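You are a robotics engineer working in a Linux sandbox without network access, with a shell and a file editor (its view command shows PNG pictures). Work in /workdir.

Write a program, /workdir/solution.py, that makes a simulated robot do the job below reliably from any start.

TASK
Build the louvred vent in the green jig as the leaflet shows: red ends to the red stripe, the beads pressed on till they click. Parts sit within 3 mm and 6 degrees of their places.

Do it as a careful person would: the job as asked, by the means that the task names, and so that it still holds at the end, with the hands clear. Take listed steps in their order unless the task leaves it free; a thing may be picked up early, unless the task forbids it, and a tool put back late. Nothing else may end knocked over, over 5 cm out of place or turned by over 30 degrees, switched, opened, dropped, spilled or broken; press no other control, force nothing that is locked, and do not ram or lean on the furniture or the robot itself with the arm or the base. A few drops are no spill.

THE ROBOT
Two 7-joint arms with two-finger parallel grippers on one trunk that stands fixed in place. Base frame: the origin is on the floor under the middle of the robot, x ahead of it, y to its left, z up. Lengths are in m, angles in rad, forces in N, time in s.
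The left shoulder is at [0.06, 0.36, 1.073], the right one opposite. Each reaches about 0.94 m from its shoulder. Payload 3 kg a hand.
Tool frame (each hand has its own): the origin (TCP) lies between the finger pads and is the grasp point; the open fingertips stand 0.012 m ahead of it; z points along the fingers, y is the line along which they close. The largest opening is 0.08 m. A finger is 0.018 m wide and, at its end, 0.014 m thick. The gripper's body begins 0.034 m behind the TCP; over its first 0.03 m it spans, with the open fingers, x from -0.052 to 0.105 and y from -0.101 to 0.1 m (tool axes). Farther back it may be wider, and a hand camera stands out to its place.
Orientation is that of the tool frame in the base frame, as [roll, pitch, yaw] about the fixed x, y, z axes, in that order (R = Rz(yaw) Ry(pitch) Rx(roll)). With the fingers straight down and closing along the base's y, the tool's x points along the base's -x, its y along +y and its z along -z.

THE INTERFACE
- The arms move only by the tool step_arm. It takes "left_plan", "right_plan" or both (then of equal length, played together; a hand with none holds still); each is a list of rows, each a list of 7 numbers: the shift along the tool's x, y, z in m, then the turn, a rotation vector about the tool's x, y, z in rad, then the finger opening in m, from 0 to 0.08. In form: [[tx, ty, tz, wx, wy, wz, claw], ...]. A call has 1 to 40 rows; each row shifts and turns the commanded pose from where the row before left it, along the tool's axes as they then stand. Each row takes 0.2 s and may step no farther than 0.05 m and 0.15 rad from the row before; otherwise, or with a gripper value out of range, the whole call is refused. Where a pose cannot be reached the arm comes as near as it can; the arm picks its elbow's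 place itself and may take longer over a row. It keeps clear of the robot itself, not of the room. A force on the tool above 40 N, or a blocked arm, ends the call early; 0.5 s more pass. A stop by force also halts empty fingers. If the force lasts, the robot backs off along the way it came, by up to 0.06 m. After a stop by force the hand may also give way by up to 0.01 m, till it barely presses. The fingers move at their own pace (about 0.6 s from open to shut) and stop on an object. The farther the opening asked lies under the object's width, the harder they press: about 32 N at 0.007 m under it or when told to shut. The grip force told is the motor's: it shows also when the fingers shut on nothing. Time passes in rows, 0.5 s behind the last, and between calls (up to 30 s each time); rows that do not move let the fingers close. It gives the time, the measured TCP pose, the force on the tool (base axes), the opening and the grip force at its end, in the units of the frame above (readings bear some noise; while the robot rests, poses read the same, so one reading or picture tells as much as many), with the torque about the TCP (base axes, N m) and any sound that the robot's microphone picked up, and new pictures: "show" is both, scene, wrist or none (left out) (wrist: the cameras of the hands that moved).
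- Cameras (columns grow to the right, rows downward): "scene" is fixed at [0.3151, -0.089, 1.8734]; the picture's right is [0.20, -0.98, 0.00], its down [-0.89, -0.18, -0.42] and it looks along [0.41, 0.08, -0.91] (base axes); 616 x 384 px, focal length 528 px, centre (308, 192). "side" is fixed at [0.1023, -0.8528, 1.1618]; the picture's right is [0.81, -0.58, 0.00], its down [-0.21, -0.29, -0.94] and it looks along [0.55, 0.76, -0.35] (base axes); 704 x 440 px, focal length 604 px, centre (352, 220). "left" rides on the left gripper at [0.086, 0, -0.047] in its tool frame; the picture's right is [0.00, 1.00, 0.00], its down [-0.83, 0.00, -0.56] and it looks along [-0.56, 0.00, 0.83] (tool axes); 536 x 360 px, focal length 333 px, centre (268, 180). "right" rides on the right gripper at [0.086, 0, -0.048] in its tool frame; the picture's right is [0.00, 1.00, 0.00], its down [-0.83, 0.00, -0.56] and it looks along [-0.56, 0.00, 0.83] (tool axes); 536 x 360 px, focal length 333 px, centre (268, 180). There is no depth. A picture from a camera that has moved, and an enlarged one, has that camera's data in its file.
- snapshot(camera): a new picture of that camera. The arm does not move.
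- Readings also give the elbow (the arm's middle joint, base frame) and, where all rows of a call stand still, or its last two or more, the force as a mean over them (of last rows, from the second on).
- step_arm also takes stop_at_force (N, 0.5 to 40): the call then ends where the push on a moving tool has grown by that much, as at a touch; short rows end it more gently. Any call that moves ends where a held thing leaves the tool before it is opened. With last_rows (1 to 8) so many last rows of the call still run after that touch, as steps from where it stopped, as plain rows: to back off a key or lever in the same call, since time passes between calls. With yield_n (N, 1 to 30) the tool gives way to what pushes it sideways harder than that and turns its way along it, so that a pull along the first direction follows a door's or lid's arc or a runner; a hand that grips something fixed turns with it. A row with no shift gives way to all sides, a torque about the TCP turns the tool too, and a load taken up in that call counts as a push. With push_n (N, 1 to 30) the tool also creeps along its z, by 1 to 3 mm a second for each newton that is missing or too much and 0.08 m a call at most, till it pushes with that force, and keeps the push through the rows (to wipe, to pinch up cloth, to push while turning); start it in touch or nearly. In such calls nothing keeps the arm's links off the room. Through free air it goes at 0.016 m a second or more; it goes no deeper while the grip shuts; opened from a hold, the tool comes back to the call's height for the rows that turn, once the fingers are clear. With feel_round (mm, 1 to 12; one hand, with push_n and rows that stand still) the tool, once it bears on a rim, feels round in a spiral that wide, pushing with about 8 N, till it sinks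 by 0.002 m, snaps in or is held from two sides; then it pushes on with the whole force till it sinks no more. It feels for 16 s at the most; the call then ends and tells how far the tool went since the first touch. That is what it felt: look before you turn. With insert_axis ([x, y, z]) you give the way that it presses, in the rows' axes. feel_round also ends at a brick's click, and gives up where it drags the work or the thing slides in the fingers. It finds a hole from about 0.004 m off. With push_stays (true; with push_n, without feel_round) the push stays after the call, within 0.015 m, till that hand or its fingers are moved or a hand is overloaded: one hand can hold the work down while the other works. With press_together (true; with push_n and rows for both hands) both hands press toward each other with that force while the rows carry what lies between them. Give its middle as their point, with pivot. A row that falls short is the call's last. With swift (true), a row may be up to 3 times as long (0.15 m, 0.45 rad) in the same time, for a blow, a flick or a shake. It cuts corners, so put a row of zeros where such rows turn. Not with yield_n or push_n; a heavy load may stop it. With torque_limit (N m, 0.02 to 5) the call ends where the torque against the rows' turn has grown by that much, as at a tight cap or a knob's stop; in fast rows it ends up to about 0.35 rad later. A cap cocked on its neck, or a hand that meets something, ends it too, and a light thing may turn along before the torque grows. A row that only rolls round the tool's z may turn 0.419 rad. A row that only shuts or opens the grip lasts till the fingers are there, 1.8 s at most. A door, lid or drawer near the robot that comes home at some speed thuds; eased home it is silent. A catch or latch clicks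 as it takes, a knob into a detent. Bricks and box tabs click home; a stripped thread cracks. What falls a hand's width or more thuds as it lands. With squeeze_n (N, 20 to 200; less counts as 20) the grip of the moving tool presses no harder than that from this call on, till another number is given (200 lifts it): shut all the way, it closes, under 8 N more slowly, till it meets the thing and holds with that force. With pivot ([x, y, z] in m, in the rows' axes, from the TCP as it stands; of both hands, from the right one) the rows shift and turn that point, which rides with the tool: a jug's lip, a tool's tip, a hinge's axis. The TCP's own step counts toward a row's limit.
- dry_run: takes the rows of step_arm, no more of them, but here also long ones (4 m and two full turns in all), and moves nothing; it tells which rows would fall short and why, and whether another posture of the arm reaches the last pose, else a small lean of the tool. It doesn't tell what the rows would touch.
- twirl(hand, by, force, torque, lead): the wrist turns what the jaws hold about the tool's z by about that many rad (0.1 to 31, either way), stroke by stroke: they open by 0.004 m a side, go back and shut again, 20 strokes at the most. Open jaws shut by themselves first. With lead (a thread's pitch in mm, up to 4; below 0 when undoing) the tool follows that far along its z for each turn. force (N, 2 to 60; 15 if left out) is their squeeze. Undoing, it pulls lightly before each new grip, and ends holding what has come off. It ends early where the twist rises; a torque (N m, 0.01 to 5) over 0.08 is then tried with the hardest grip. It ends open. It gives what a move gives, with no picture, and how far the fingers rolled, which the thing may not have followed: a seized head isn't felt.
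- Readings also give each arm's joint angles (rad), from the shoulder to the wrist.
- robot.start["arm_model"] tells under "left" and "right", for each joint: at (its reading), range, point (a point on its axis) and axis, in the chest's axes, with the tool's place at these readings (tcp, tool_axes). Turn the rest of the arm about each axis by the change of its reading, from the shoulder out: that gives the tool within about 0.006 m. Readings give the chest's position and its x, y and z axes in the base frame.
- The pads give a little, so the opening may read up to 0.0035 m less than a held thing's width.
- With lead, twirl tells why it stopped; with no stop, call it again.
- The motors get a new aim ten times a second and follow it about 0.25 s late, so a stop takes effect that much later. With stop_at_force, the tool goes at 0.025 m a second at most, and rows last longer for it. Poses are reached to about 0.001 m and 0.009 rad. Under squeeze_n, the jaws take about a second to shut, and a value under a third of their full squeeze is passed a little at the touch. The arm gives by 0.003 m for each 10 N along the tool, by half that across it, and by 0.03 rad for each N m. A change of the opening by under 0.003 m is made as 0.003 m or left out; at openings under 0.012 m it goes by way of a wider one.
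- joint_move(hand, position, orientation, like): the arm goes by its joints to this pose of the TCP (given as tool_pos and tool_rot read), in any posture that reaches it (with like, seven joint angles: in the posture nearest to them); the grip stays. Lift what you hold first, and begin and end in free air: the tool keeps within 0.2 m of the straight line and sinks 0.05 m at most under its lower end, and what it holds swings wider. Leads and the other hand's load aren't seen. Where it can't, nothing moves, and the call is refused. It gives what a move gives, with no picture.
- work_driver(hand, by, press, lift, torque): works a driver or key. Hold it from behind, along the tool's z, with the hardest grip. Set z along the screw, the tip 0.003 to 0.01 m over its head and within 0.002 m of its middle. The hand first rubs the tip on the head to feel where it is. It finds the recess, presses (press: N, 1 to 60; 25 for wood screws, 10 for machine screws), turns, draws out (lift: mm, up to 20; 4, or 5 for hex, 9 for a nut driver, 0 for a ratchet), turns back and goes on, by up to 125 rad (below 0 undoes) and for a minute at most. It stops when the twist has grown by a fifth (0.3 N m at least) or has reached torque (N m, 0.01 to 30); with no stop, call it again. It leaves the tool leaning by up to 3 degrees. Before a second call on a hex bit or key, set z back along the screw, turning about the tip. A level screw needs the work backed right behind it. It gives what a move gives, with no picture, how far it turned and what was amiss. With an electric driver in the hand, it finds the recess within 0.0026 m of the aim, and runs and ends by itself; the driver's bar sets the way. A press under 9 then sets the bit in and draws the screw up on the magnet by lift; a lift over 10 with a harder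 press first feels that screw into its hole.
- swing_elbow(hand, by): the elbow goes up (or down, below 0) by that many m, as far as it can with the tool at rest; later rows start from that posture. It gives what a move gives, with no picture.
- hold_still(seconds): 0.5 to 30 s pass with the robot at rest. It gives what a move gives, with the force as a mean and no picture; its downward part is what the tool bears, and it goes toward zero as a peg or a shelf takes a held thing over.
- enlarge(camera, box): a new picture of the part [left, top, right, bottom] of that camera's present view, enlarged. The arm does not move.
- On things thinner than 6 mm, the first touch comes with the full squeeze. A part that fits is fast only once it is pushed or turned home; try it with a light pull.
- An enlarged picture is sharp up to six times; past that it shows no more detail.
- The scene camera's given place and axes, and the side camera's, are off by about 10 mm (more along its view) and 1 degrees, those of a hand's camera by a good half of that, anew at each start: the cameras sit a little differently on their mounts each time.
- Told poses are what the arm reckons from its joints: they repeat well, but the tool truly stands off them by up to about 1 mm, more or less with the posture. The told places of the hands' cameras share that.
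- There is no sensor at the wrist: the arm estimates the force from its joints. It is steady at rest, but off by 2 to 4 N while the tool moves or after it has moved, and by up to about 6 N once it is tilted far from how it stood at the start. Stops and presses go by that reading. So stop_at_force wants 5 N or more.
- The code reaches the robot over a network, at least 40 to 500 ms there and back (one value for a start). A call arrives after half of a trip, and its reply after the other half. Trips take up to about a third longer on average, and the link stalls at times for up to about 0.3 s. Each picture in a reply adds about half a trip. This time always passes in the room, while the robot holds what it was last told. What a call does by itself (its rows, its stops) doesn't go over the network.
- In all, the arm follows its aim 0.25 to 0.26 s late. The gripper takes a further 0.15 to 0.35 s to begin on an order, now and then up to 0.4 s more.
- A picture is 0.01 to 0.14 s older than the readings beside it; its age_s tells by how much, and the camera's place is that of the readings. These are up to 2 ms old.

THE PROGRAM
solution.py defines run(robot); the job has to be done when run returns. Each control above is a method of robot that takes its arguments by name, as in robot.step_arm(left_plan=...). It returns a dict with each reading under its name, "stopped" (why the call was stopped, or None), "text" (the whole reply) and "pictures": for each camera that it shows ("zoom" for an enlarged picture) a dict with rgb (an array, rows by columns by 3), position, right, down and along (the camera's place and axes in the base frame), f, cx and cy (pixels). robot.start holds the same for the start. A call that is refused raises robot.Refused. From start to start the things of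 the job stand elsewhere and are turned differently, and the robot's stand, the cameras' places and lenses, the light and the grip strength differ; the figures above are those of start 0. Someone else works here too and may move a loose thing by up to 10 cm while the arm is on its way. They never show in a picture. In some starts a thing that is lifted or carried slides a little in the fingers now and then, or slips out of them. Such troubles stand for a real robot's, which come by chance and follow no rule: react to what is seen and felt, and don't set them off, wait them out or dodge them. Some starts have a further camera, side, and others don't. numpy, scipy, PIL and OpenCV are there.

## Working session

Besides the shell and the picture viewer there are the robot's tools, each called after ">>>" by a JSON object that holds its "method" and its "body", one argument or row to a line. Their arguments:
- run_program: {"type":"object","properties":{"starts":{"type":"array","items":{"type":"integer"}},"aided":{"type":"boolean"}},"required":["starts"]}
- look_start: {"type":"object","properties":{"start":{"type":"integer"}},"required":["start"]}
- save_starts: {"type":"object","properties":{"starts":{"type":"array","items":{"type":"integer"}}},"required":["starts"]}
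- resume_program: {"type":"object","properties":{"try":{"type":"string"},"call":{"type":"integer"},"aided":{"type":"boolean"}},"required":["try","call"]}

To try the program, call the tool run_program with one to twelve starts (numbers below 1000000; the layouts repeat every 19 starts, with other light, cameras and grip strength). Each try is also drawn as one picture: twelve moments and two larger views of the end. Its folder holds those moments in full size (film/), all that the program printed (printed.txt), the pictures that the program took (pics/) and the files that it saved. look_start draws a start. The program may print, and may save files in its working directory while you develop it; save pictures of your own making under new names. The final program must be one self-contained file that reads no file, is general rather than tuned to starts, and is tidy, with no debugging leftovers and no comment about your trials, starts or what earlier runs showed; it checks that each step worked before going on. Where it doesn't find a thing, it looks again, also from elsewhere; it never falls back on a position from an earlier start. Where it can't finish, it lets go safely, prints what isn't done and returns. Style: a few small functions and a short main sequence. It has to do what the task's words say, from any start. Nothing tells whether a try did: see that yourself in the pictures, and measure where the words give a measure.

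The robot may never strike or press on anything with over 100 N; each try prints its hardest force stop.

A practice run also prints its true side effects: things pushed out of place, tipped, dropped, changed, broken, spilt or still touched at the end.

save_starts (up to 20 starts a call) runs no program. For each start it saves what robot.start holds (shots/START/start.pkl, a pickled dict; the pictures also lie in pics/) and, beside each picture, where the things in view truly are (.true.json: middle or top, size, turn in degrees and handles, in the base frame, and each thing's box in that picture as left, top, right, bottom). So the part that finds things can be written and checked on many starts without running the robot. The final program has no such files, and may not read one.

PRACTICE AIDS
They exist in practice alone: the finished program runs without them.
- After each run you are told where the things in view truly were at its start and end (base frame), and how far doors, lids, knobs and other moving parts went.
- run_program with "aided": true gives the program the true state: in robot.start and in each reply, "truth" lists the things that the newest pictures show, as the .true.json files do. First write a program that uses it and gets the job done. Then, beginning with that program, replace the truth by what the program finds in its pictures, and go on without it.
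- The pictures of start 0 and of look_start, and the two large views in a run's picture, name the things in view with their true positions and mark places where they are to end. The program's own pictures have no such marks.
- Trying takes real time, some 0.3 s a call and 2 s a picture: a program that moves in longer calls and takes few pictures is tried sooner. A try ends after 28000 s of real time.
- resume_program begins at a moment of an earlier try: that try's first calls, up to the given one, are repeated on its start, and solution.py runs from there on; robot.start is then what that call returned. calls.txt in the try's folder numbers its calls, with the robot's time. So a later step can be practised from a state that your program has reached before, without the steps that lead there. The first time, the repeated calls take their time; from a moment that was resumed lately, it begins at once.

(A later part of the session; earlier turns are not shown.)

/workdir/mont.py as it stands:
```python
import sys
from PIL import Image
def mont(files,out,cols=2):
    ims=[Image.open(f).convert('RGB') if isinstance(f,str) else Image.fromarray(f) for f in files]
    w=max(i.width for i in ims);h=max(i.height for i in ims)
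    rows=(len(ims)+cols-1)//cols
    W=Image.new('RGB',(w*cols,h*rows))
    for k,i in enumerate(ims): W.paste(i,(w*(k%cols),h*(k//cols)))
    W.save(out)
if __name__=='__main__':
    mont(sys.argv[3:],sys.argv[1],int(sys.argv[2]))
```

```bash
cd /workdir; cat src/e_planning.py; cat src/f_building.py
```

```text
# ---------------------------------------------------------------- choosing grips
# A grip is the tool's pose in the part's frame. Each choice has a price; the cheapest chain of grips is taken.

ROOM = 0.0015           # kept between a hand and whatever it should not touch
RELEASE = 0.008         # how much wider than a part the fingers open to let it go
HAND_OVER = 3.0         # the price of passing a part to the other hand
SKEWS = sorted(itertools.product(range(-40, 41, 10), range(-30, 31, 15)), key=lambda pair: np.hypot(*pair))


def width(shape, grip):
    return 2 * np.abs(grip[:3, 1]) @ shape.half


@functools.lru_cache
def grips_on(shape, face=0):
    """Grips over one of the long faces, and their prices: best is square, deep, central, with a landmark in view."""
    grips, prices, height = [], [], shape.half[2 - face % 2]
    steps = int(min(0.9 * shape.half[0], 0.1) / 0.0125)
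    depths = {min(depth, 2 * height - 0.002) for depth in (0.02, 0.015, 0.01)}
    for along, roll, yaw, depth in itertools.product(np.arange(-steps, steps + 1), range(-40, 41, 10), (0, 180), depths):
        lead = np.abs(turn("y", roll)[2, :3]) @ (0.009, 0, 0.012)
        place = turn("x", 90 * face) @ shift(0.0125 * along, 0, height - depth + lead)
        grips.append(place @ turn("y", roll) @ turn("z", yaw) @ DOWN)
        blind = shape.landmark - 0.0125 * along * np.sign(grips[-1][0, 0]) > 0.076
        cramped = max(0, height + 0.035 - (turn("x", -90 * face) @ grips[-1] @ LENS)[2, 3])
        prices.append((along / 5) ** 2 + (roll / 35) ** 2 + 60 * (max(depths) - depth) + 9 * blind + 80 * cramped)
    clear = gaps(np.array(grips), hand_shape(WIDE)[-len(BODY):], shape.boxes) > 2 * ROOM
    return np.array(grips)[clear], np.array(prices)[clear]


def obstacles(cell, but=None):
    return boxes_of(cell.things(but)) + [(shift(z=cell.table - 0.5), np.array([2, 2, 0.5]))]


def taking(cell, hand, part, poses, narrowest):
    """The price of coming down round a part to each of the poses, and the opening for it."""
    prices, openings, boxes = hand.strain(poses), np.zeros(len(poses)), obstacles(cell, part)
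    for margin in (0.028, 0.02, 0.012, 0.008):
        index = np.flatnonzero((prices < np.inf) & (openings == 0))
        boxes_there = hand_shape(min(narrowest + margin, WIDE))
        for up, others in ((0, boxes), (0.02, boxes), (0, part.boxes()), (0.01, part.boxes())):
            index = index[gaps(shift(z=up) @ poses[index], boxes_there, others) > ROOM]
        openings[index] = min(narrowest + margin, WIDE)
        prices[index] += 0.008 / margin
    return np.where(openings > 0, prices, np.inf), openings


def placing(cell, hand, part, grips, goal):
    """The price of bringing a part to the goal with each grip, and how far short of it the hand has to stop."""
    prices, short, boxes = hand.strain(goal @ grips), np.zeros(len(grips)), obstacles(cell, part)
    fingers = hand_shape(2 * part.shape.half[1] + RELEASE)
    blocked = np.flatnonzero(prices < np.inf)
    for back in np.arange(0, SLAT.entry - 0.003, 0.002) if part.shape is SLAT else [0]:
        short[blocked] = back
        blocked = blocked[gaps(goal @ shift(z=back) @ grips[blocked], fingers, boxes) < ROOM]
    prices[blocked] = np.inf
    return np.where(grips[:, 2, 2] < -0.65, prices + 150 * short, np.inf), short


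def side_by_side(grips, others):
    """Which grips leave room for which of the other hand's, with both cameras pointing outward."""
    def inmost(poses):
        return (np.sign(poses[:, 0, :1]) * apply(poses, corners(hand_shape(WIDE)))[..., 0]).min(axis=1)

    return (np.outer(grips[:, 0, 0], others[:, 0, 0]) < 0) & (np.add.outer(inmost(grips), inmost(others)) > 0.008)


def route(cell, part, goal, hand, grips, prices):
    """The cheapest way to the goal from one of this hand's grips: its price, and the grips of the hands in turn."""
    chains, best = [[grip] for grip in grips], (np.inf, [])
    while chains and len(chains[0]) <= 3 and prices.min() < best[0]:
        totals = prices + np.min([placing(cell, hand, part, grips, goal @ flip)[0] for flip in part.shape.flips], axis=0)
        if totals.min() < best[0]:
            best = totals.min(), chains[totals.argmin()]
        hand, (taken, extra) = cell.other(hand), grips_on(part.shape)
        table = np.where(side_by_side(grips, taken), prices[:, None], np.inf)
        able = table.min(axis=0) < np.inf
        grips, prices = taken[able], (table.min(axis=0) + extra + HAND_OVER)[able]
        chains = [chains[index] + [grip] for index, grip in zip(table.argmin(axis=0)[able], grips)]
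    return best


Pick = collections.namedtuple("Pick", "skew price hand part grip pose opening")


def plan_pick(cell, part, goal):
    """How to take a part, with the tool's pose in the part's frame. One that is hard to reach is taken askew."""
    face = max(range(4), key=lambda face: (part.pose @ turn("x", 90 * face))[2, 2])
    (grips, prices), options = grips_on(part.shape, face), []
    for lean, twist in SKEWS:
        skew = np.hypot(lean, twist)
        if options and skew > options[0].skew + 5:
            break
        poses = grips.copy()
        poses[:, :3, :3] = (turn("x", lean) @ turn("z", twist) @ grips)[:, :3, :3]
        for hand in cell.hands:
            extra, openings = taking(cell, hand, part, part.pose @ poses, width(part.shape, grips[0]) + 0.0004 * skew)
            price, chain = route(cell, part, goal, hand, grips[extra < np.inf], (prices + extra)[extra < np.inf])
            if chain:
                index = norm(grips - chain[0], axis=(1, 2)).argmin()
                options.append(Pick(skew, price, hand, part, grips[index], poses[index], openings[index]))
    return min(options, key=lambda option: option.price, default=None)


# ---------------------------------------------------------------- building

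def goal_of(cell, shape, place):
    """Where a part belongs, given how the stiles have come to lie."""
    stiles = {part.shape: part.pose for part in cell.built()}
    if shape is BEAD:
        side = np.sign(place[1, 3])
        stile = stiles[FAR_STILE if side > 0 else NEAR_STILE]
        return shift(*stile[:3, 3]) @ turn("z", heading(stile)) @ shift(0, -side * STILE_Y, -LEVEL) @ place
    if shape in (RAIL, SLAT):
        ends = np.array([apply(stiles[stile], place[None, :3, 3] * (1, 0, 0))[0] for stile in (NEAR_STILE, FAR_STILE)])
        across = unit((ends[1] - ends[0]) * (1, 1, 0))
        return frame(np.cross(across, UP), across, UP, ends.mean(axis=0)) @ shift(-place[0, 3], 0, -LEVEL) @ place
    return cell.jig.pose @ shift(y=0.0005 * np.sign(place[1, 3])) @ place


def close_on(hand, part, grip):
    hand.set_fingers(0)
    if not hand.holds(part, grip):
        raise Trouble(f"the {hand.name} hand missed the {part.shape.name}")
    hand.load, hand.grip = part, grip


def pick_up(cell, shape, goal):
    """Takes a loose part of this shape. Returns the hand that has it."""
    loose = sorted((part for part in cell.parts if part.shape is shape and not part.built_in),
                   key=lambda part: -part.pose[1, 3])
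    picks = [pick for pick in (plan_pick(cell, part, goal) for part in loose[:2]) if pick]
    if not picks:
        raise Trouble(f"no {shape.name} is in sight and in reach")
    pick = min(picks, key=lambda pick: pick.skew)
    hand, part, expected = pick.hand, pick.part, pick.part.pose
    dlog('pick', hand.name, shape.name, gs(pick.grip), 'skew %.0f open %.0f' % (pick.skew, pick.opening * 1000)) #DEV
    cell.other(hand).park()
    hand.travel(shift(z=0.07) @ part.pose @ pick.pose, opening=pick.opening)
    view = hand.look()
    score = locate(part, [view], slack(part, UP, 0.003, 1, (0.002, 0.15)), cell.things(part))
    dlog('  seen %.2f' % score, f6(between(expected, part.pose))); dpic('pick', view, [part], cell) #DEV
    if score < 0.5 or norm(between(expected, part.pose)[:3]) > 0.012:
        raise Trouble(f"the {shape.name} is no longer where it was")
    pose = part.pose @ pick.pose
    hand.move(shift(z=0.035) @ pose)
    if hand.feel(pose, force=TOUCH + 2) > 0.004:
        raise Trouble(f"something is in the way of the {shape.name}")
    close_on(hand, part, pick.grip)
    hand.move(shift(z=0.07) @ hand.aim, pace=0.015)
    return hand


def measure(cell, hand):
    """Finds out where the held part is, in the fingers and against what is built."""
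    part, view = hand.load, hand.look()
    stiles = {stile: slack(stile, UP, 0.0004, 0.1, (0.0002, 0.1)) for stile in cell.built()[:2]}
    fit([view], {}, [cell.jig, *cell.built()], [part], reaches=(6, 4, 3))
    part.pose = view.pose @ inv(view.told @ nudge(view.camera.mount)) @ part.pose
    carried = part.pose #DEV
    spread = slack(part, hand.pose[:3, 1], 0.003, 2, (0.0005, 0.2))
    score = locate(part, [view], spread)
    fit([view], {**stiles, part: spread}, [cell.jig, *cell.built()], reaches=(3, 2, 2))
    dlog('  measure %.2f' % score, 'view', f6(view.offset), 'in hand', f6(between(carried, part.pose))); dpic('measure', view, cell.things(), cell) #DEV
    if score < 0.4:
        raise Trouble(f"the {part.shape.name} is not to be made out in the {hand.name} hand")
    hand.grip = inv(part.pose) @ hand.pose


def let_go(hand):
    """Opens the fingers a little and backs away along the part's upright."""
    part, hand.load = hand.load, None
    hand.set_fingers(width(part.shape, hand.grip) + RELEASE)
    way = part.pose[:3, :3] @ np.eye(3)[1 + np.abs(hand.grip[1:3, 2]).argmax()]
    hand.move(shift(*-0.04 * way * np.sign(way @ hand.pose[:3, 2])) @ hand.aim, pace=0.01)


def hand_over(cell, giver, grip):
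    """Passes the part to the other hand, which takes it with this grip."""
    taker, part = cell.other(giver), giver.load
    grips = {giver: giver.grip, taker: grip}
    up = -unit(giver.grip[:3, 2] + grip[:3, 2])
    ahead = unit(np.cross(grips[cell.left][:3, 0] - grips[cell.right][:3, 0], up))
    middle = frame(ahead, np.cross(up, ahead), up, (giver.grip[:3, 3] + grip[:3, 3]) / 2)
    meeting = shift(0.62, 0, cell.table + 0.17) @ inv(middle)
    giver.travel(meeting @ giver.grip)
    measure(cell, giver)
    taker.travel(part.pose @ shift(0.06 * np.sign(grip[0, 0]), 0, 0.05) @ grip, opening=width(part.shape, grip) + 0.03)
    taker.move(part.pose @ shift(z=0.03) @ grip)
    if taker.feel(part.pose @ grip) > 0.003:
        raise Trouble("the hands do not meet")
    close_on(taker, part, grip)
    giver.load = None
    giver.set_fingers(width(part.shape, giver.grip) + 0.02)
    giver.move(giver.aim @ shift(z=-0.04), giver.aim @ shift(0.06, 0, -0.08), pace=0.015)
    giver.park()
    return taker


def pass_on(cell, hand, goal):
    """Hands the part over till it is held in a way that suits the goal. Returns the hand that has it."""
    for _ in range(3):
        _, chain = route(cell, hand.load, goal, hand, hand.grip[None], np.zeros(1))
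        if not chain:
            break
        if len(chain) == 1:
            return hand
        dlog('hand over', gs(hand.grip), gs(chain[1])) #DEV
        hand = hand_over(cell, hand, chain[1])
    raise Trouble(f"the {hand.load.shape.name} cannot be placed as it is held")


def corner_first(shape, towards):
    """Poses that lead a part into a tight seat: its lowest corner goes in, runs against both walls, the rest follows.

    `towards` tells which corner, by its signs along the part's x and y.
    """
    signs = np.sign(towards[:2])
    corner = shift(*signs * shape.half[:2], -shape.half[2])
    pitch, roll = np.degrees(0.002 / shape.half[:2]) * signs * (1, -1)
    steps = ((-1, -2, 4, 1, 1), (-1, -2, -2, 1, 1), (1.3, -2, -2, 1, 1), (1.3, -2, -2, 0, 1), (1, 1.2, -2, 0, 1),
             (1, 1.2, -2, 0, 0), (0, 0, -4, 0, 0))
    return [shift(*0.001 * signs * (x, y), shape.entry + 0.001 * z)
            @ corner @ turn("y", pitch * a) @ turn("x", roll * b) @ inv(corner) for x, y, z, a, b in steps]


def insert(cell, hand, goal_now):
    """Lines the held part up over its place and slides it in as far as the hand may go."""
    part, shape = hand.load, hand.load.shape
    flip = min(shape.flips, key=lambda flip: placing(cell, hand, part, hand.grip[None], goal_now() @ flip)[0][0])
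    hand.travel(goal_now() @ flip @ shift(z=shape.entry + 0.012) @ hand.grip)
    measure(cell, hand)
    goal = goal_now() @ flip
    way = [shift(z=shape.entry + 0.004)]
    if shape.colour == "wood" and shape is not BEAD:
        way = corner_first(shape, apply(inv(goal), hand.shoulder[None])[0])
    hand.move(goal @ way[0] @ hand.grip)
    dlog('  lined up', f6(between(goal @ way[0], part.pose))) #DEV
    short = placing(cell, hand, part, hand.grip[None], goal)[1][0]
    hand.feel(*(goal @ pose @ hand.grip for pose in [*way[1:], shift(z=short or -0.002)]), force=10)
    left = between(goal, part.pose)
    dlog('  in', f6(left), 'short %.1f' % (short * 1000), hand.reading('contact_force')) #DEV
    let_go(hand)


def inspect(cell, hand, part, goal):
    """Looks at a part in the jig from two sides. Returns how far it is from its goal."""
    views = []
    for yaw in (-20, -70):
        hand.travel(hand.drawn_in(viewing(goal[:3, 3], 0.3, yaw * hand.side, 12), 0.7), opening=WIDE)
        views.append(hand.look())
    fit(views, {}, [cell.jig, *cell.built()], [part], reaches=(4, 3, 2))
    score = locate(part, views, np.r_[[0.002] * 3, [0.02] * 3], cell.things(part))
    stiles = {stile: slack(stile, UP, 0.0006, 0.15, (0.0002, 0.1)) for stile in cell.built()[:2]}
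    fit(views, {**stiles, part: np.r_[[0.002] * 3, [0.02] * 3]}, [cell.jig, *cell.built()], reaches=(3, 2, 2))
    error = min((between(goal @ flip, part.pose) for flip in part.shape.flips), key=norm)
    dlog('  inspect %.2f' % score, f6(error)); dpic('inspect', views[1], cell.things(), cell) #DEV
    return error


def build_in(cell, shape, place):
    def goal():
        return goal_of(cell, shape, place)

    hand = pass_on(cell, pick_up(cell, shape, goal()), goal())
    part = hand.load
    insert(cell, hand, goal)
    inspect(cell, hand, part, goal())
    part.built_in = True
    cell.parts = [each for each in cell.parts if each is not part] + [part]
```

```bash
cd /workdir; cat dev/tail.py; cat dev/m_main.py; cat dev/env.py; cat dev/cfg.json; ls dev runs
```

```text
# ======== dev
import pickle, time, sys
DEBUG=False
np.set_printoptions(precision=4,suppress=True,linewidth=200)
_vi=View.__init__
def _vinit(self,picture,camera,blockers):
    _vi(self,picture,camera,blockers); self.rgb=picture['rgb']; self.picture=picture
View.__init__=_vinit
def overlay(view,things,others=(),scale=2):
    im=cv2.resize(view.rgb,None,fx=scale,fy=scale,interpolation=cv2.INTER_CUBIC)
    boxes=[b for t in {*things,*others} for b in t.boxes()]+view.blockers
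    for t in things:
        idx,n,f,w=seen_edges(view,t,boxes,3)
        px=view.project(apply(t.pose,t.shape.pieces[idx].reshape(-1,3)).reshape(-1,2,3))
        for p,ff,ww in zip(px,f,w):
            a=p[0]*0.75+p[1]*0.25;b=p[0]*0.25+p[1]*0.75
            c=(0,255,255) if abs(ff)<1.0 and ww>0.2 else (255,0,255) if ww>0.2 else (60,60,255)
            cv2.line(im,tuple((((a+.5)*scale-.5)*16).astype(int).tolist()),tuple((((b+.5)*scale-.5)*16).astype(int).tolist()),c,1,cv2.LINE_AA,4)
    return im
def pack(v): return dict(picture=v.picture,mount=v.camera.mount,hue=v.camera.table_hue,blockers=v.blockers,offset=v.offset,cam=id(v.camera))
def unpack(ds):
    cams={};out=[]
    for d in ds:
        c=cams.setdefault(d['cam'],Camera()); c.mount=d['mount'];c.table_hue=d['hue']
        v=View(d['picture'],c,d['blockers']); v.offset=d['offset']; out.append(v)
    return out
def fmt(T):
    e=Rotation.from_matrix(T[:3,:3]).as_euler('xyz',degrees=True)
    return '[%.1f %.1f %.1f | %.2f %.2f %.2f]'%(*T[:3,3]*1000,*e)
def f6(v): return '[%.2f %.2f %.2f | %.2f %.2f %.2f]'%(*v[:3]*1000,*np.degrees(v[3:]))
def against_truth(parts,s):
    import glob,json
    seen={}
    for f in glob.glob(f'/workdir/shots/{s%19}/pics/*.true.json'):
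        for t in json.load(open(f))['things']: seen[(t['name'],tuple(t['centre']))]=t
    o=[]
    for p in parts:
        t=min(seen.values(),key=lambda t:norm(p.pose[:2,3]-t['centre'][:2]))
        d=1000*norm(p.pose[:2,3]-t['centre'][:2]); e=wrap(heading(p.pose)-t['yaw']-90*(p.shape in(RAIL,SLAT)))
        if 'stile' not in p.shape.name: e=wrap(2*e)/2
        if d>4 or abs(e)>1.5 or p.shape.name not in t['name']: o.append('BAD %s/%s d%.0f e%.0f'%(p.shape.name,t['name'],d,e))
    return len(parts),o
LOG={'n':0,'pic':0,'t':0}
def dlog(*a): print('[%d]'%LOG['n'],*a)
def gs(G): return '%d/%d/%s/%.0f'%(round(G[0,3]*1000),round(np.degrees(np.arcsin(-G[0,2]))),'+' if G[0,0]>0 else '-',G[2,3]*1000)
def dpic(name,view,things,cell):
    LOG['pic']+=1
    cv2.imwrite('d%03d_%s.jpg'%(LOG['pic'],name),overlay(view,things,cell.things(),2)[...,::-1])
    pickle.dump(dict(view=pack(view),things=[(t.shape.name,t.pose,t.built_in) for t in cell.things()]),open('d%03d_%s.pkl'%(LOG['pic'],name),'wb'))
def log_call(cell,control,args):
    LOG['n']+=1; r=cell.reply
    t=r['text']
    if r['stopped'] or 'out of reach' in t or 'ound' in t or 'click' in t: dlog('   !',[l.replace("the force on the tool changed by as much as was asked; the commanded pose now lies on the row's line, as far along as the tool got",'touch')[:260] for l in t.split('\n') if not l.startswith(('left_','right_','chest','time_s','left joints allow','right joints allow'))])
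_cp=Cell.picture
def _picture(self,*a,**k):
    LOG['n']+=1
    return _cp(self,*a,**k)
Cell.picture=_picture
SHAPES={s.name:s for s in (JIG,NEAR_STILE,FAR_STILE,RAIL,SLAT,BEAD)}
def save_state(cell,k):
    pickle.dump(dict(k=k,n=LOG['n'],table=cell.table,jig=cell.jig.pose,parts=[(p.shape.name,p.pose,p.built_in) for p in cell.parts],
        hands=[(h.camera.mount,h.camera.table_hue,h.aim,h.opening) for h in cell.hands],start={k:v for k,v in cell.robot.start.items()}),open('state%02d.pkl'%k,'wb'))
    dlog('== step',k,'t=%.0f'%cell.reply['time_s'])
def load_state(robot,f):
    D=pickle.load(open(f,'rb')); now=robot.start
    class R:
        start=D['start']
        def __getattr__(s,n): return getattr(robot,n)
    cell=Cell(R()); cell.table=D['table']; cell.jig=Thing(JIG,D['jig']); LOG['n']=D['n']
    if 'left_tool_pos' in now: cell.reply=now
    for n,p,b in D['parts']:
        cell.parts.append(Thing(SHAPES[n],p)); cell.parts[-1].built_in=b
    for h,(m,hue,aim,o) in zip(cell.hands,D['hands']): h.camera.mount,h.camera.table_hue,h.aim,h.opening=m,hue,aim,o
    return cell,D['k']
def run(robot):
    import os,json,traceback
    cfg=json.load(open('/workdir/dev/cfg.json'))
    if cfg.get('state'): cell,k0=load_state(robot,'/workdir/runs/'+cfg['state'])
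    else:
        cell,k0=Cell(robot),0
        find_jig(cell)
        for hand in cell.hands: calibrate(cell,hand)
        take_stock(cell); dlog('parts',len(cell.parts),fmt(cell.jig.pose))
    try:
        for k in range(k0,cfg.get('until',12)):
            save_state(cell,k)
            build_in(cell,*STEPS[k])
        save_state(cell,k+1)
    except Trouble as e:
        dlog('TROUBLE',e)
import glob,json,sys
sys.path.insert(0,'/workdir')
exec(''.join(open(f).read() for f in sorted(glob.glob('/workdir/src/*.py')))+open('/workdir/dev/tail.py').read())
from PIL import Image
from mont import mont
from dev.truth import *
def load_pic(f):
    d=json.load(open(f[:-4]+'.json')); d['rgb']=np.array(Image.open(f).convert('RGB')); return d
def own_fingers(p,g=0.08):
    T=frame(*(p[k] for k in ("right","down","along","position")))@inv(LENS@turn('z',90))
    return hand_boxes(T,g)[:6]
def true_things(s):
    """Things at their true start poses."""
    out=[]
    for t in truth(s):
        n=t['name']; yaw=t['yaw']
        sh={'near stile':NEAR_STILE,'far stile':FAR_STILE,'end rail':RAIL,'louvre slat':SLAT,'face bead':BEAD}.get(n)
        if sh is None: continue
        z={RAIL:0.747,SLAT:0.7515,BEAD:0.7285}.get(sh,0.747)
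        out.append(Thing(sh,shift(*t['centre'][:2],z)@turn('z',yaw+90*(sh in(RAIL,SLAT)))))
    return out
def true_jig(s): return Thing(JIG,shift(0.71,jig_y(s),0.731)@turn('z',-90))

class Stub:
    def __init__(s,n): s.start=pickle.load(open(f'/workdir/shots/{n%19}/start.pkl','rb'))
def stub_cell(n,parts=True):
    c=Cell(Stub(n)); c.jig=true_jig(n); c.table=0.722; c.parts=true_things(n) if parts else []
    return c
{"until":10}
dev:
D0.npy
base0.py
cfg.json
env.py
ld.py
m_main.py
m_survey.py
m_x.py
shapefit.py
tail.py
truth.py

runs:
002_start16
003_start0
004_start0
005_start0
006_start0
007_start0
007_start2
008_start0
008_start2
008_start3
009_start1
009_start10
009_start4
009_start5
009_start6
009_start7
009_start8
009_start9
010_start1
010_start10
010_start11
010_start12
010_start13
010_start14
010_start4
010_start5
010_start6
010_start7
011_start1
012_start1
013_start1
014_start1
```

```bash
cd /workdir; cat runs/014_start1/printed.txt; ls runs/014_start1 runs/014_start1/film; cat runs/011_start1/printed.txt | head -50
```

```text
[48] parts 12 [708.9 0.1 729.8 | -0.00 -0.00 -89.82]
[48] == step 0 t=80
[48] pick right far stile 12/30/-/20 skew 0 open 50
[50]   seen 0.87 [-3.42 -0.03 -0.15 | -0.28 -0.21 -0.00]
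[56]   measure 0.73 view [0.06 0.01 -0.04 | -0.00 0.01 -0.01] in hand [-0.22 -0.63 -1.34 | 0.04 0.23 0.03]
[57]   lined up [-0.34 0.00 0.62 | -0.08 -0.07 0.20]
[58]    ! ['stopped in row 14 (right hand): touch']
[58]   in [0.09 -0.66 3.59 | 0.07 -0.50 -0.03] short 0.0 [-0.5 -0.1  1.2]
[64]   inspect 0.91 [4.50 -0.69 3.99 | 0.03 -1.46 0.09]
[64] == step 1 t=120
[64] pick right near stile 0/0/+/17 skew 0 open 50
[66]   seen 0.89 [-0.65 0.61 -2.23 | -0.00 -0.02 0.09]
[72]   measure 0.71 view [0.11 0.13 0.19 | -0.00 0.03 -0.02] in hand [2.96 0.48 -0.20 | -0.02 0.48 0.08]
[73]   lined up [0.81 -0.07 -0.31 | 0.12 -0.23 0.17]
[74]    ! ['stopped in row 14 (right hand): touch']
[74]   in [1.30 1.11 4.07 | 0.28 -0.49 -0.07] short 0.0 [ 1.6 -1.   3. ]
[80]   inspect 0.86 [2.33 0.70 3.93 | 0.02 -1.36 0.06]
[80] == step 2 t=153
[80] pick left end rail -12/0/-/17 skew 0 open 44
[84]   seen 0.90 [-0.89 -0.63 0.55 | 0.00 -0.08 0.07]
[91]   measure 0.85 view [0.73 -0.28 0.52 | 0.11 0.22 -0.07] in hand [-0.41 -0.70 -0.14 | 0.06 0.76 0.06]
[92]   lined up [0.68 0.24 0.51 | 0.04 -0.13 0.27]
[93]    ! ['stopped in row 25 (left hand): touch']
[93]   in [0.64 0.94 14.74 | -0.20 -0.88 -0.13] short 0.0 [-1.   0.8  0.7]
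[99]   inspect 0.64 [0.24 1.85 1.78 | -1.48 -0.11 -0.14]
[99] == step 3 t=189
[99] pick left end rail 50/0/+/17 skew 0 open 44
[101]   seen 0.91 [-0.69 -1.27 -1.44 | -0.01 0.00 0.15]
[107]   measure 0.80 view [0.72 0.27 0.68 | 0.18 0.05 -0.00] in hand [1.96 0.27 1.32 | -0.02 -0.18 0.06]
[108]   lined up [-0.70 0.02 0.65 | 0.04 0.21 0.10]
[109]    ! ['stopped in row 23 (left hand): touch']
[109]   in [-1.29 0.34 22.43 | -0.14 0.18 0.07] short 0.0 [-1.9  0.5 -0.1]
[117]   inspect 0.59 [-2.12 -7.82 15.25 | -3.46 2.50 1.03]
[117] == step 4 t=221
[117] pick left slat -12/0/-/20 skew 0 open 34
[120]   seen 0.88 [0.44 -0.21 -0.12 | 0.00 0.03 0.06]
[126]   measure 0.82 view [-0.12 0.16 0.57 | 0.12 0.01 -0.04] in hand [-0.66 -0.02 1.38 | 0.06 0.07 -0.01]
[127]   lined up [0.81 0.68 -0.43 | 0.21 0.14 0.15]
[128]   in [1.18 0.96 1.27 | 0.16 0.22 0.23] short 0.0 [ 0.4 -4.2  6.7]
[135]   inspect 0.95 [1.17 1.32 -0.75 | -2.00 -0.26 0.35]
[135] == step 5 t=254
[135] pick left slat -25/0/-/16 skew 0 open 18
[137]   seen 0.89 [0.59 0.07 -0.98 | -0.01 -0.00 -0.15]
[143]   measure 0.80 view [0.78 0.57 0.01 | 0.19 -0.11 -0.13] in hand [-0.72 -0.06 3.48 | 0.07 -0.97 -0.02]
[144]   lined up [0.06 0.61 -0.14 | 0.34 -0.17 0.13]
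[145]   in [-0.29 -0.13 5.15 | -0.17 -0.26 0.21] short 4.0 [-1.7 -2.4  4.6]
[151]   inspect 0.76 [-0.76 0.42 0.08 | -2.72 0.60 -1.06]
[151] == step 6 t=284
[151] TROUBLE no slat is in sight and in reach
runs/014_start1:
calls.txt
d001_pick.jpg
d001_pick.pkl
d002_measure.jpg
d002_measure.pkl
d003_inspect.jpg
d003_inspect.pkl
d004_pick.jpg
d004_pick.pkl
d005_measure.jpg
d005_measure.pkl
d006_inspect.jpg
d006_inspect.pkl
d007_pick.jpg
d007_pick.pkl
d008_measure.jpg
d008_measure.pkl
d009_inspect.jpg
d009_inspect.pkl
d010_pick.jpg
d010_pick.pkl
d011_measure.jpg
d011_measure.pkl
d012_inspect.jpg
d012_inspect.pkl
d013_pick.jpg
d013_pick.pkl
d014_measure.jpg
d014_measure.pkl
d015_inspect.jpg
d015_inspect.pkl
d016_pick.jpg
d016_pick.pkl
d017_measure.jpg
d017_measure.pkl
d018_inspect.jpg
d018_inspect.pkl
film
film.png
pics
printed.txt
solution.py
state00.pkl
state01.pkl
state02.pkl
state03.pkl
state04.pkl
state05.pkl
state06.pkl

runs/014_start1/film:
00_0s.png
01_18s.png
02_36s.png
03_55s.png
04_74s.png
05_97s.png
06_117s.png
07_143s.png
08_173s.png
09_205s.png
10_243s.png
11_284s.png
[49] parts 12 [708.6 -0.3 730.9 | -0.00 0.00 -90.13]
[49] == step 0 t=80
[49] pick right far stile 38/10/+/18 skew 0 open 50
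[52]   seen 0.88 [1.29 0.03 0.34 | 0.00 0.25 -0.04]
[58]   measure 0.50 view [0.40 0.08 0.23 | 0.06 0.03 -0.03] in hand [-0.47 0.15 -0.92 | -0.02 -0.03 -0.01]
[59]   lined up [0.29 0.35 0.97 | 0.19 -0.16 0.08]
[60]   measure 0.50 view [0.40 -0.04 0.26 | 0.07 0.02 -0.05] in hand [-0.28 0.39 0.03 | -0.03 -0.05 0.04]
[61]   lined up [0.61 0.87 0.33 | 0.46 -0.09 -0.30]
[62]   in [0.93 0.20 -0.61 | 0.07 -0.15 0.05] short 0.0 [-0.9 -0.7  2.8]
[68]   inspect 0.93 [0.50 -0.44 -0.14 | -1.03 0.42 0.09]
[68] == step 1 t=123
[68] pick right near stile 0/0/+/17 skew 0 open 50
[70]   seen 0.83 [0.91 0.34 -1.85 | -0.00 0.01 -0.05]
[76]   measure 0.60 view [0.15 0.21 0.21 | -0.01 0.05 -0.03] in hand [-1.57 0.36 -1.05 | -0.02 0.29 -0.00]
[77]   lined up [-0.16 0.46 0.26 | -0.00 0.19 -0.25]
[78]   measure 0.60 view [0.11 0.36 -0.11 | -0.04 0.03 -0.05] in hand [0.17 0.20 0.33 | -0.01 -0.05 -0.03]
[79]   lined up [-0.23 0.57 0.42 | -0.00 0.18 -0.25]
[80]    ! stopped in row 5 (right hand): the force on the tool changed by as much as was asked; the commanded pose now lies on the row's line, as far along as the tool got ["right joints allow a turn about the tool's z of: [3.491, -3.142]", "stopped in row 5 (right hand): the force on the tool changed by as much as was asked; the commanded pose now lies on the row's line, as far along as the tool go"]
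[80]   in [-1.41 0.88 2.50 | 0.06 -0.22 0.04] short 0.0 [-1.5  1.  -0.5]
[87]   inspect 0.87 [0.69 1.19 -0.16 | -0.19 0.58 0.09]
[87] == step 2 t=156
[87] pick left end rail -12/0/-/17 skew 0 open 44
[90]   seen 0.85 [-0.76 -0.65 -0.03 | 0.00 -0.04 0.11]
[96]   measure 0.72 view [0.13 0.24 0.80 | 0.03 -0.01 0.06] in hand [0.21 -0.72 -1.30 | -0.04 0.58 0.36]
[97]   lined up [-0.57 -0.22 0.48 | 0.14 -0.16 -0.17]
[98]   measure 0.72 view [0.42 0.08 0.29 | 0.04 0.08 0.04] in hand [-0.83 0.04 0.32 | -0.11 -0.01 -0.03]
[99]   lined up [-0.37 -0.61 -0.08 | 0.12 0.02 -0.20]
[100]   in [0.69 -0.11 -1.61 | 0.12 0.13 -0.20] short 0.0 [ 0.1 -0.3  2.6]
[106]   inspect 0.88 [0.69 0.07 -1.73 | 0.17 0.00 -0.43]
[106] == step 3 t=189
[106] pick left end rail 12/20/+/19 skew 0 open 44
[108]   seen 0.81 [-1.14 -0.96 -0.89 | 0.00 0.03 0.26]
[115]   measure 0.33 view [0.52 -0.05 0.27 | 0.02 0.16 -0.06] in hand [1.26 0.58 4.32 | -0.03 2.43 0.08]
[115] TROUBLE the end rail is not to be made out in the left hand
```

View /workdir/start0/pics/000_scene.png

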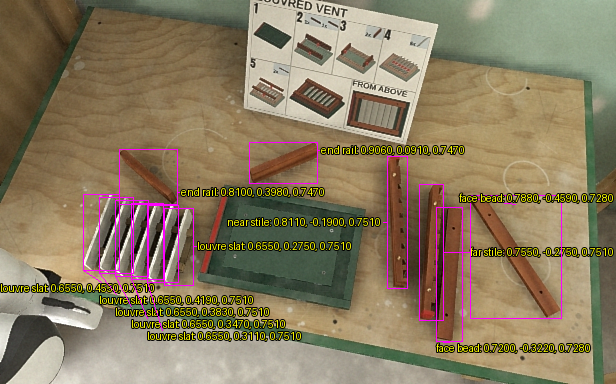

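```bash
cd /workdir; python3 mont.py t_a.png 2 runs/014_start1/d001_pick.jpg runs/014_start1/d002_measure.jpg runs/014_start1/d004_pick.jpg runs/014_start1/d005_measure.jpg; cat mont.py; cat dev/truth.py
```

```text
import sys
from PIL import Image
def mont(files,out,cols=2):
    ims=[Image.open(f).convert('RGB') if isinstance(f,str) else Image.fromarray(f) for f in files]
    w=max(i.width for i in ims);h=max(i.height for i in ims)
    rows=(len(ims)+cols-1)//cols
    W=Image.new('RGB',(w*cols,h*rows))
    for k,i in enumerate(ims): W.paste(i,(w*(k%cols),h*(k//cols)))
    W.save(out)
if __name__=='__main__':
    mont(sys.argv[3:],sys.argv[1],int(sys.argv[2]))
import json,glob,pickle,numpy as np
def truth(s):
    seen={}
    for f in glob.glob(f'/workdir/shots/{s%19}/pics/*.true.json'):
        for t in json.load(open(f))['things']:
            seen[(t['name'],tuple(t['centre']))]=t
    return list(seen.values())
def jig_y(s): return min(t['centre'][1] for t in truth(s) if 'slat' in t['name'])-0.225
```

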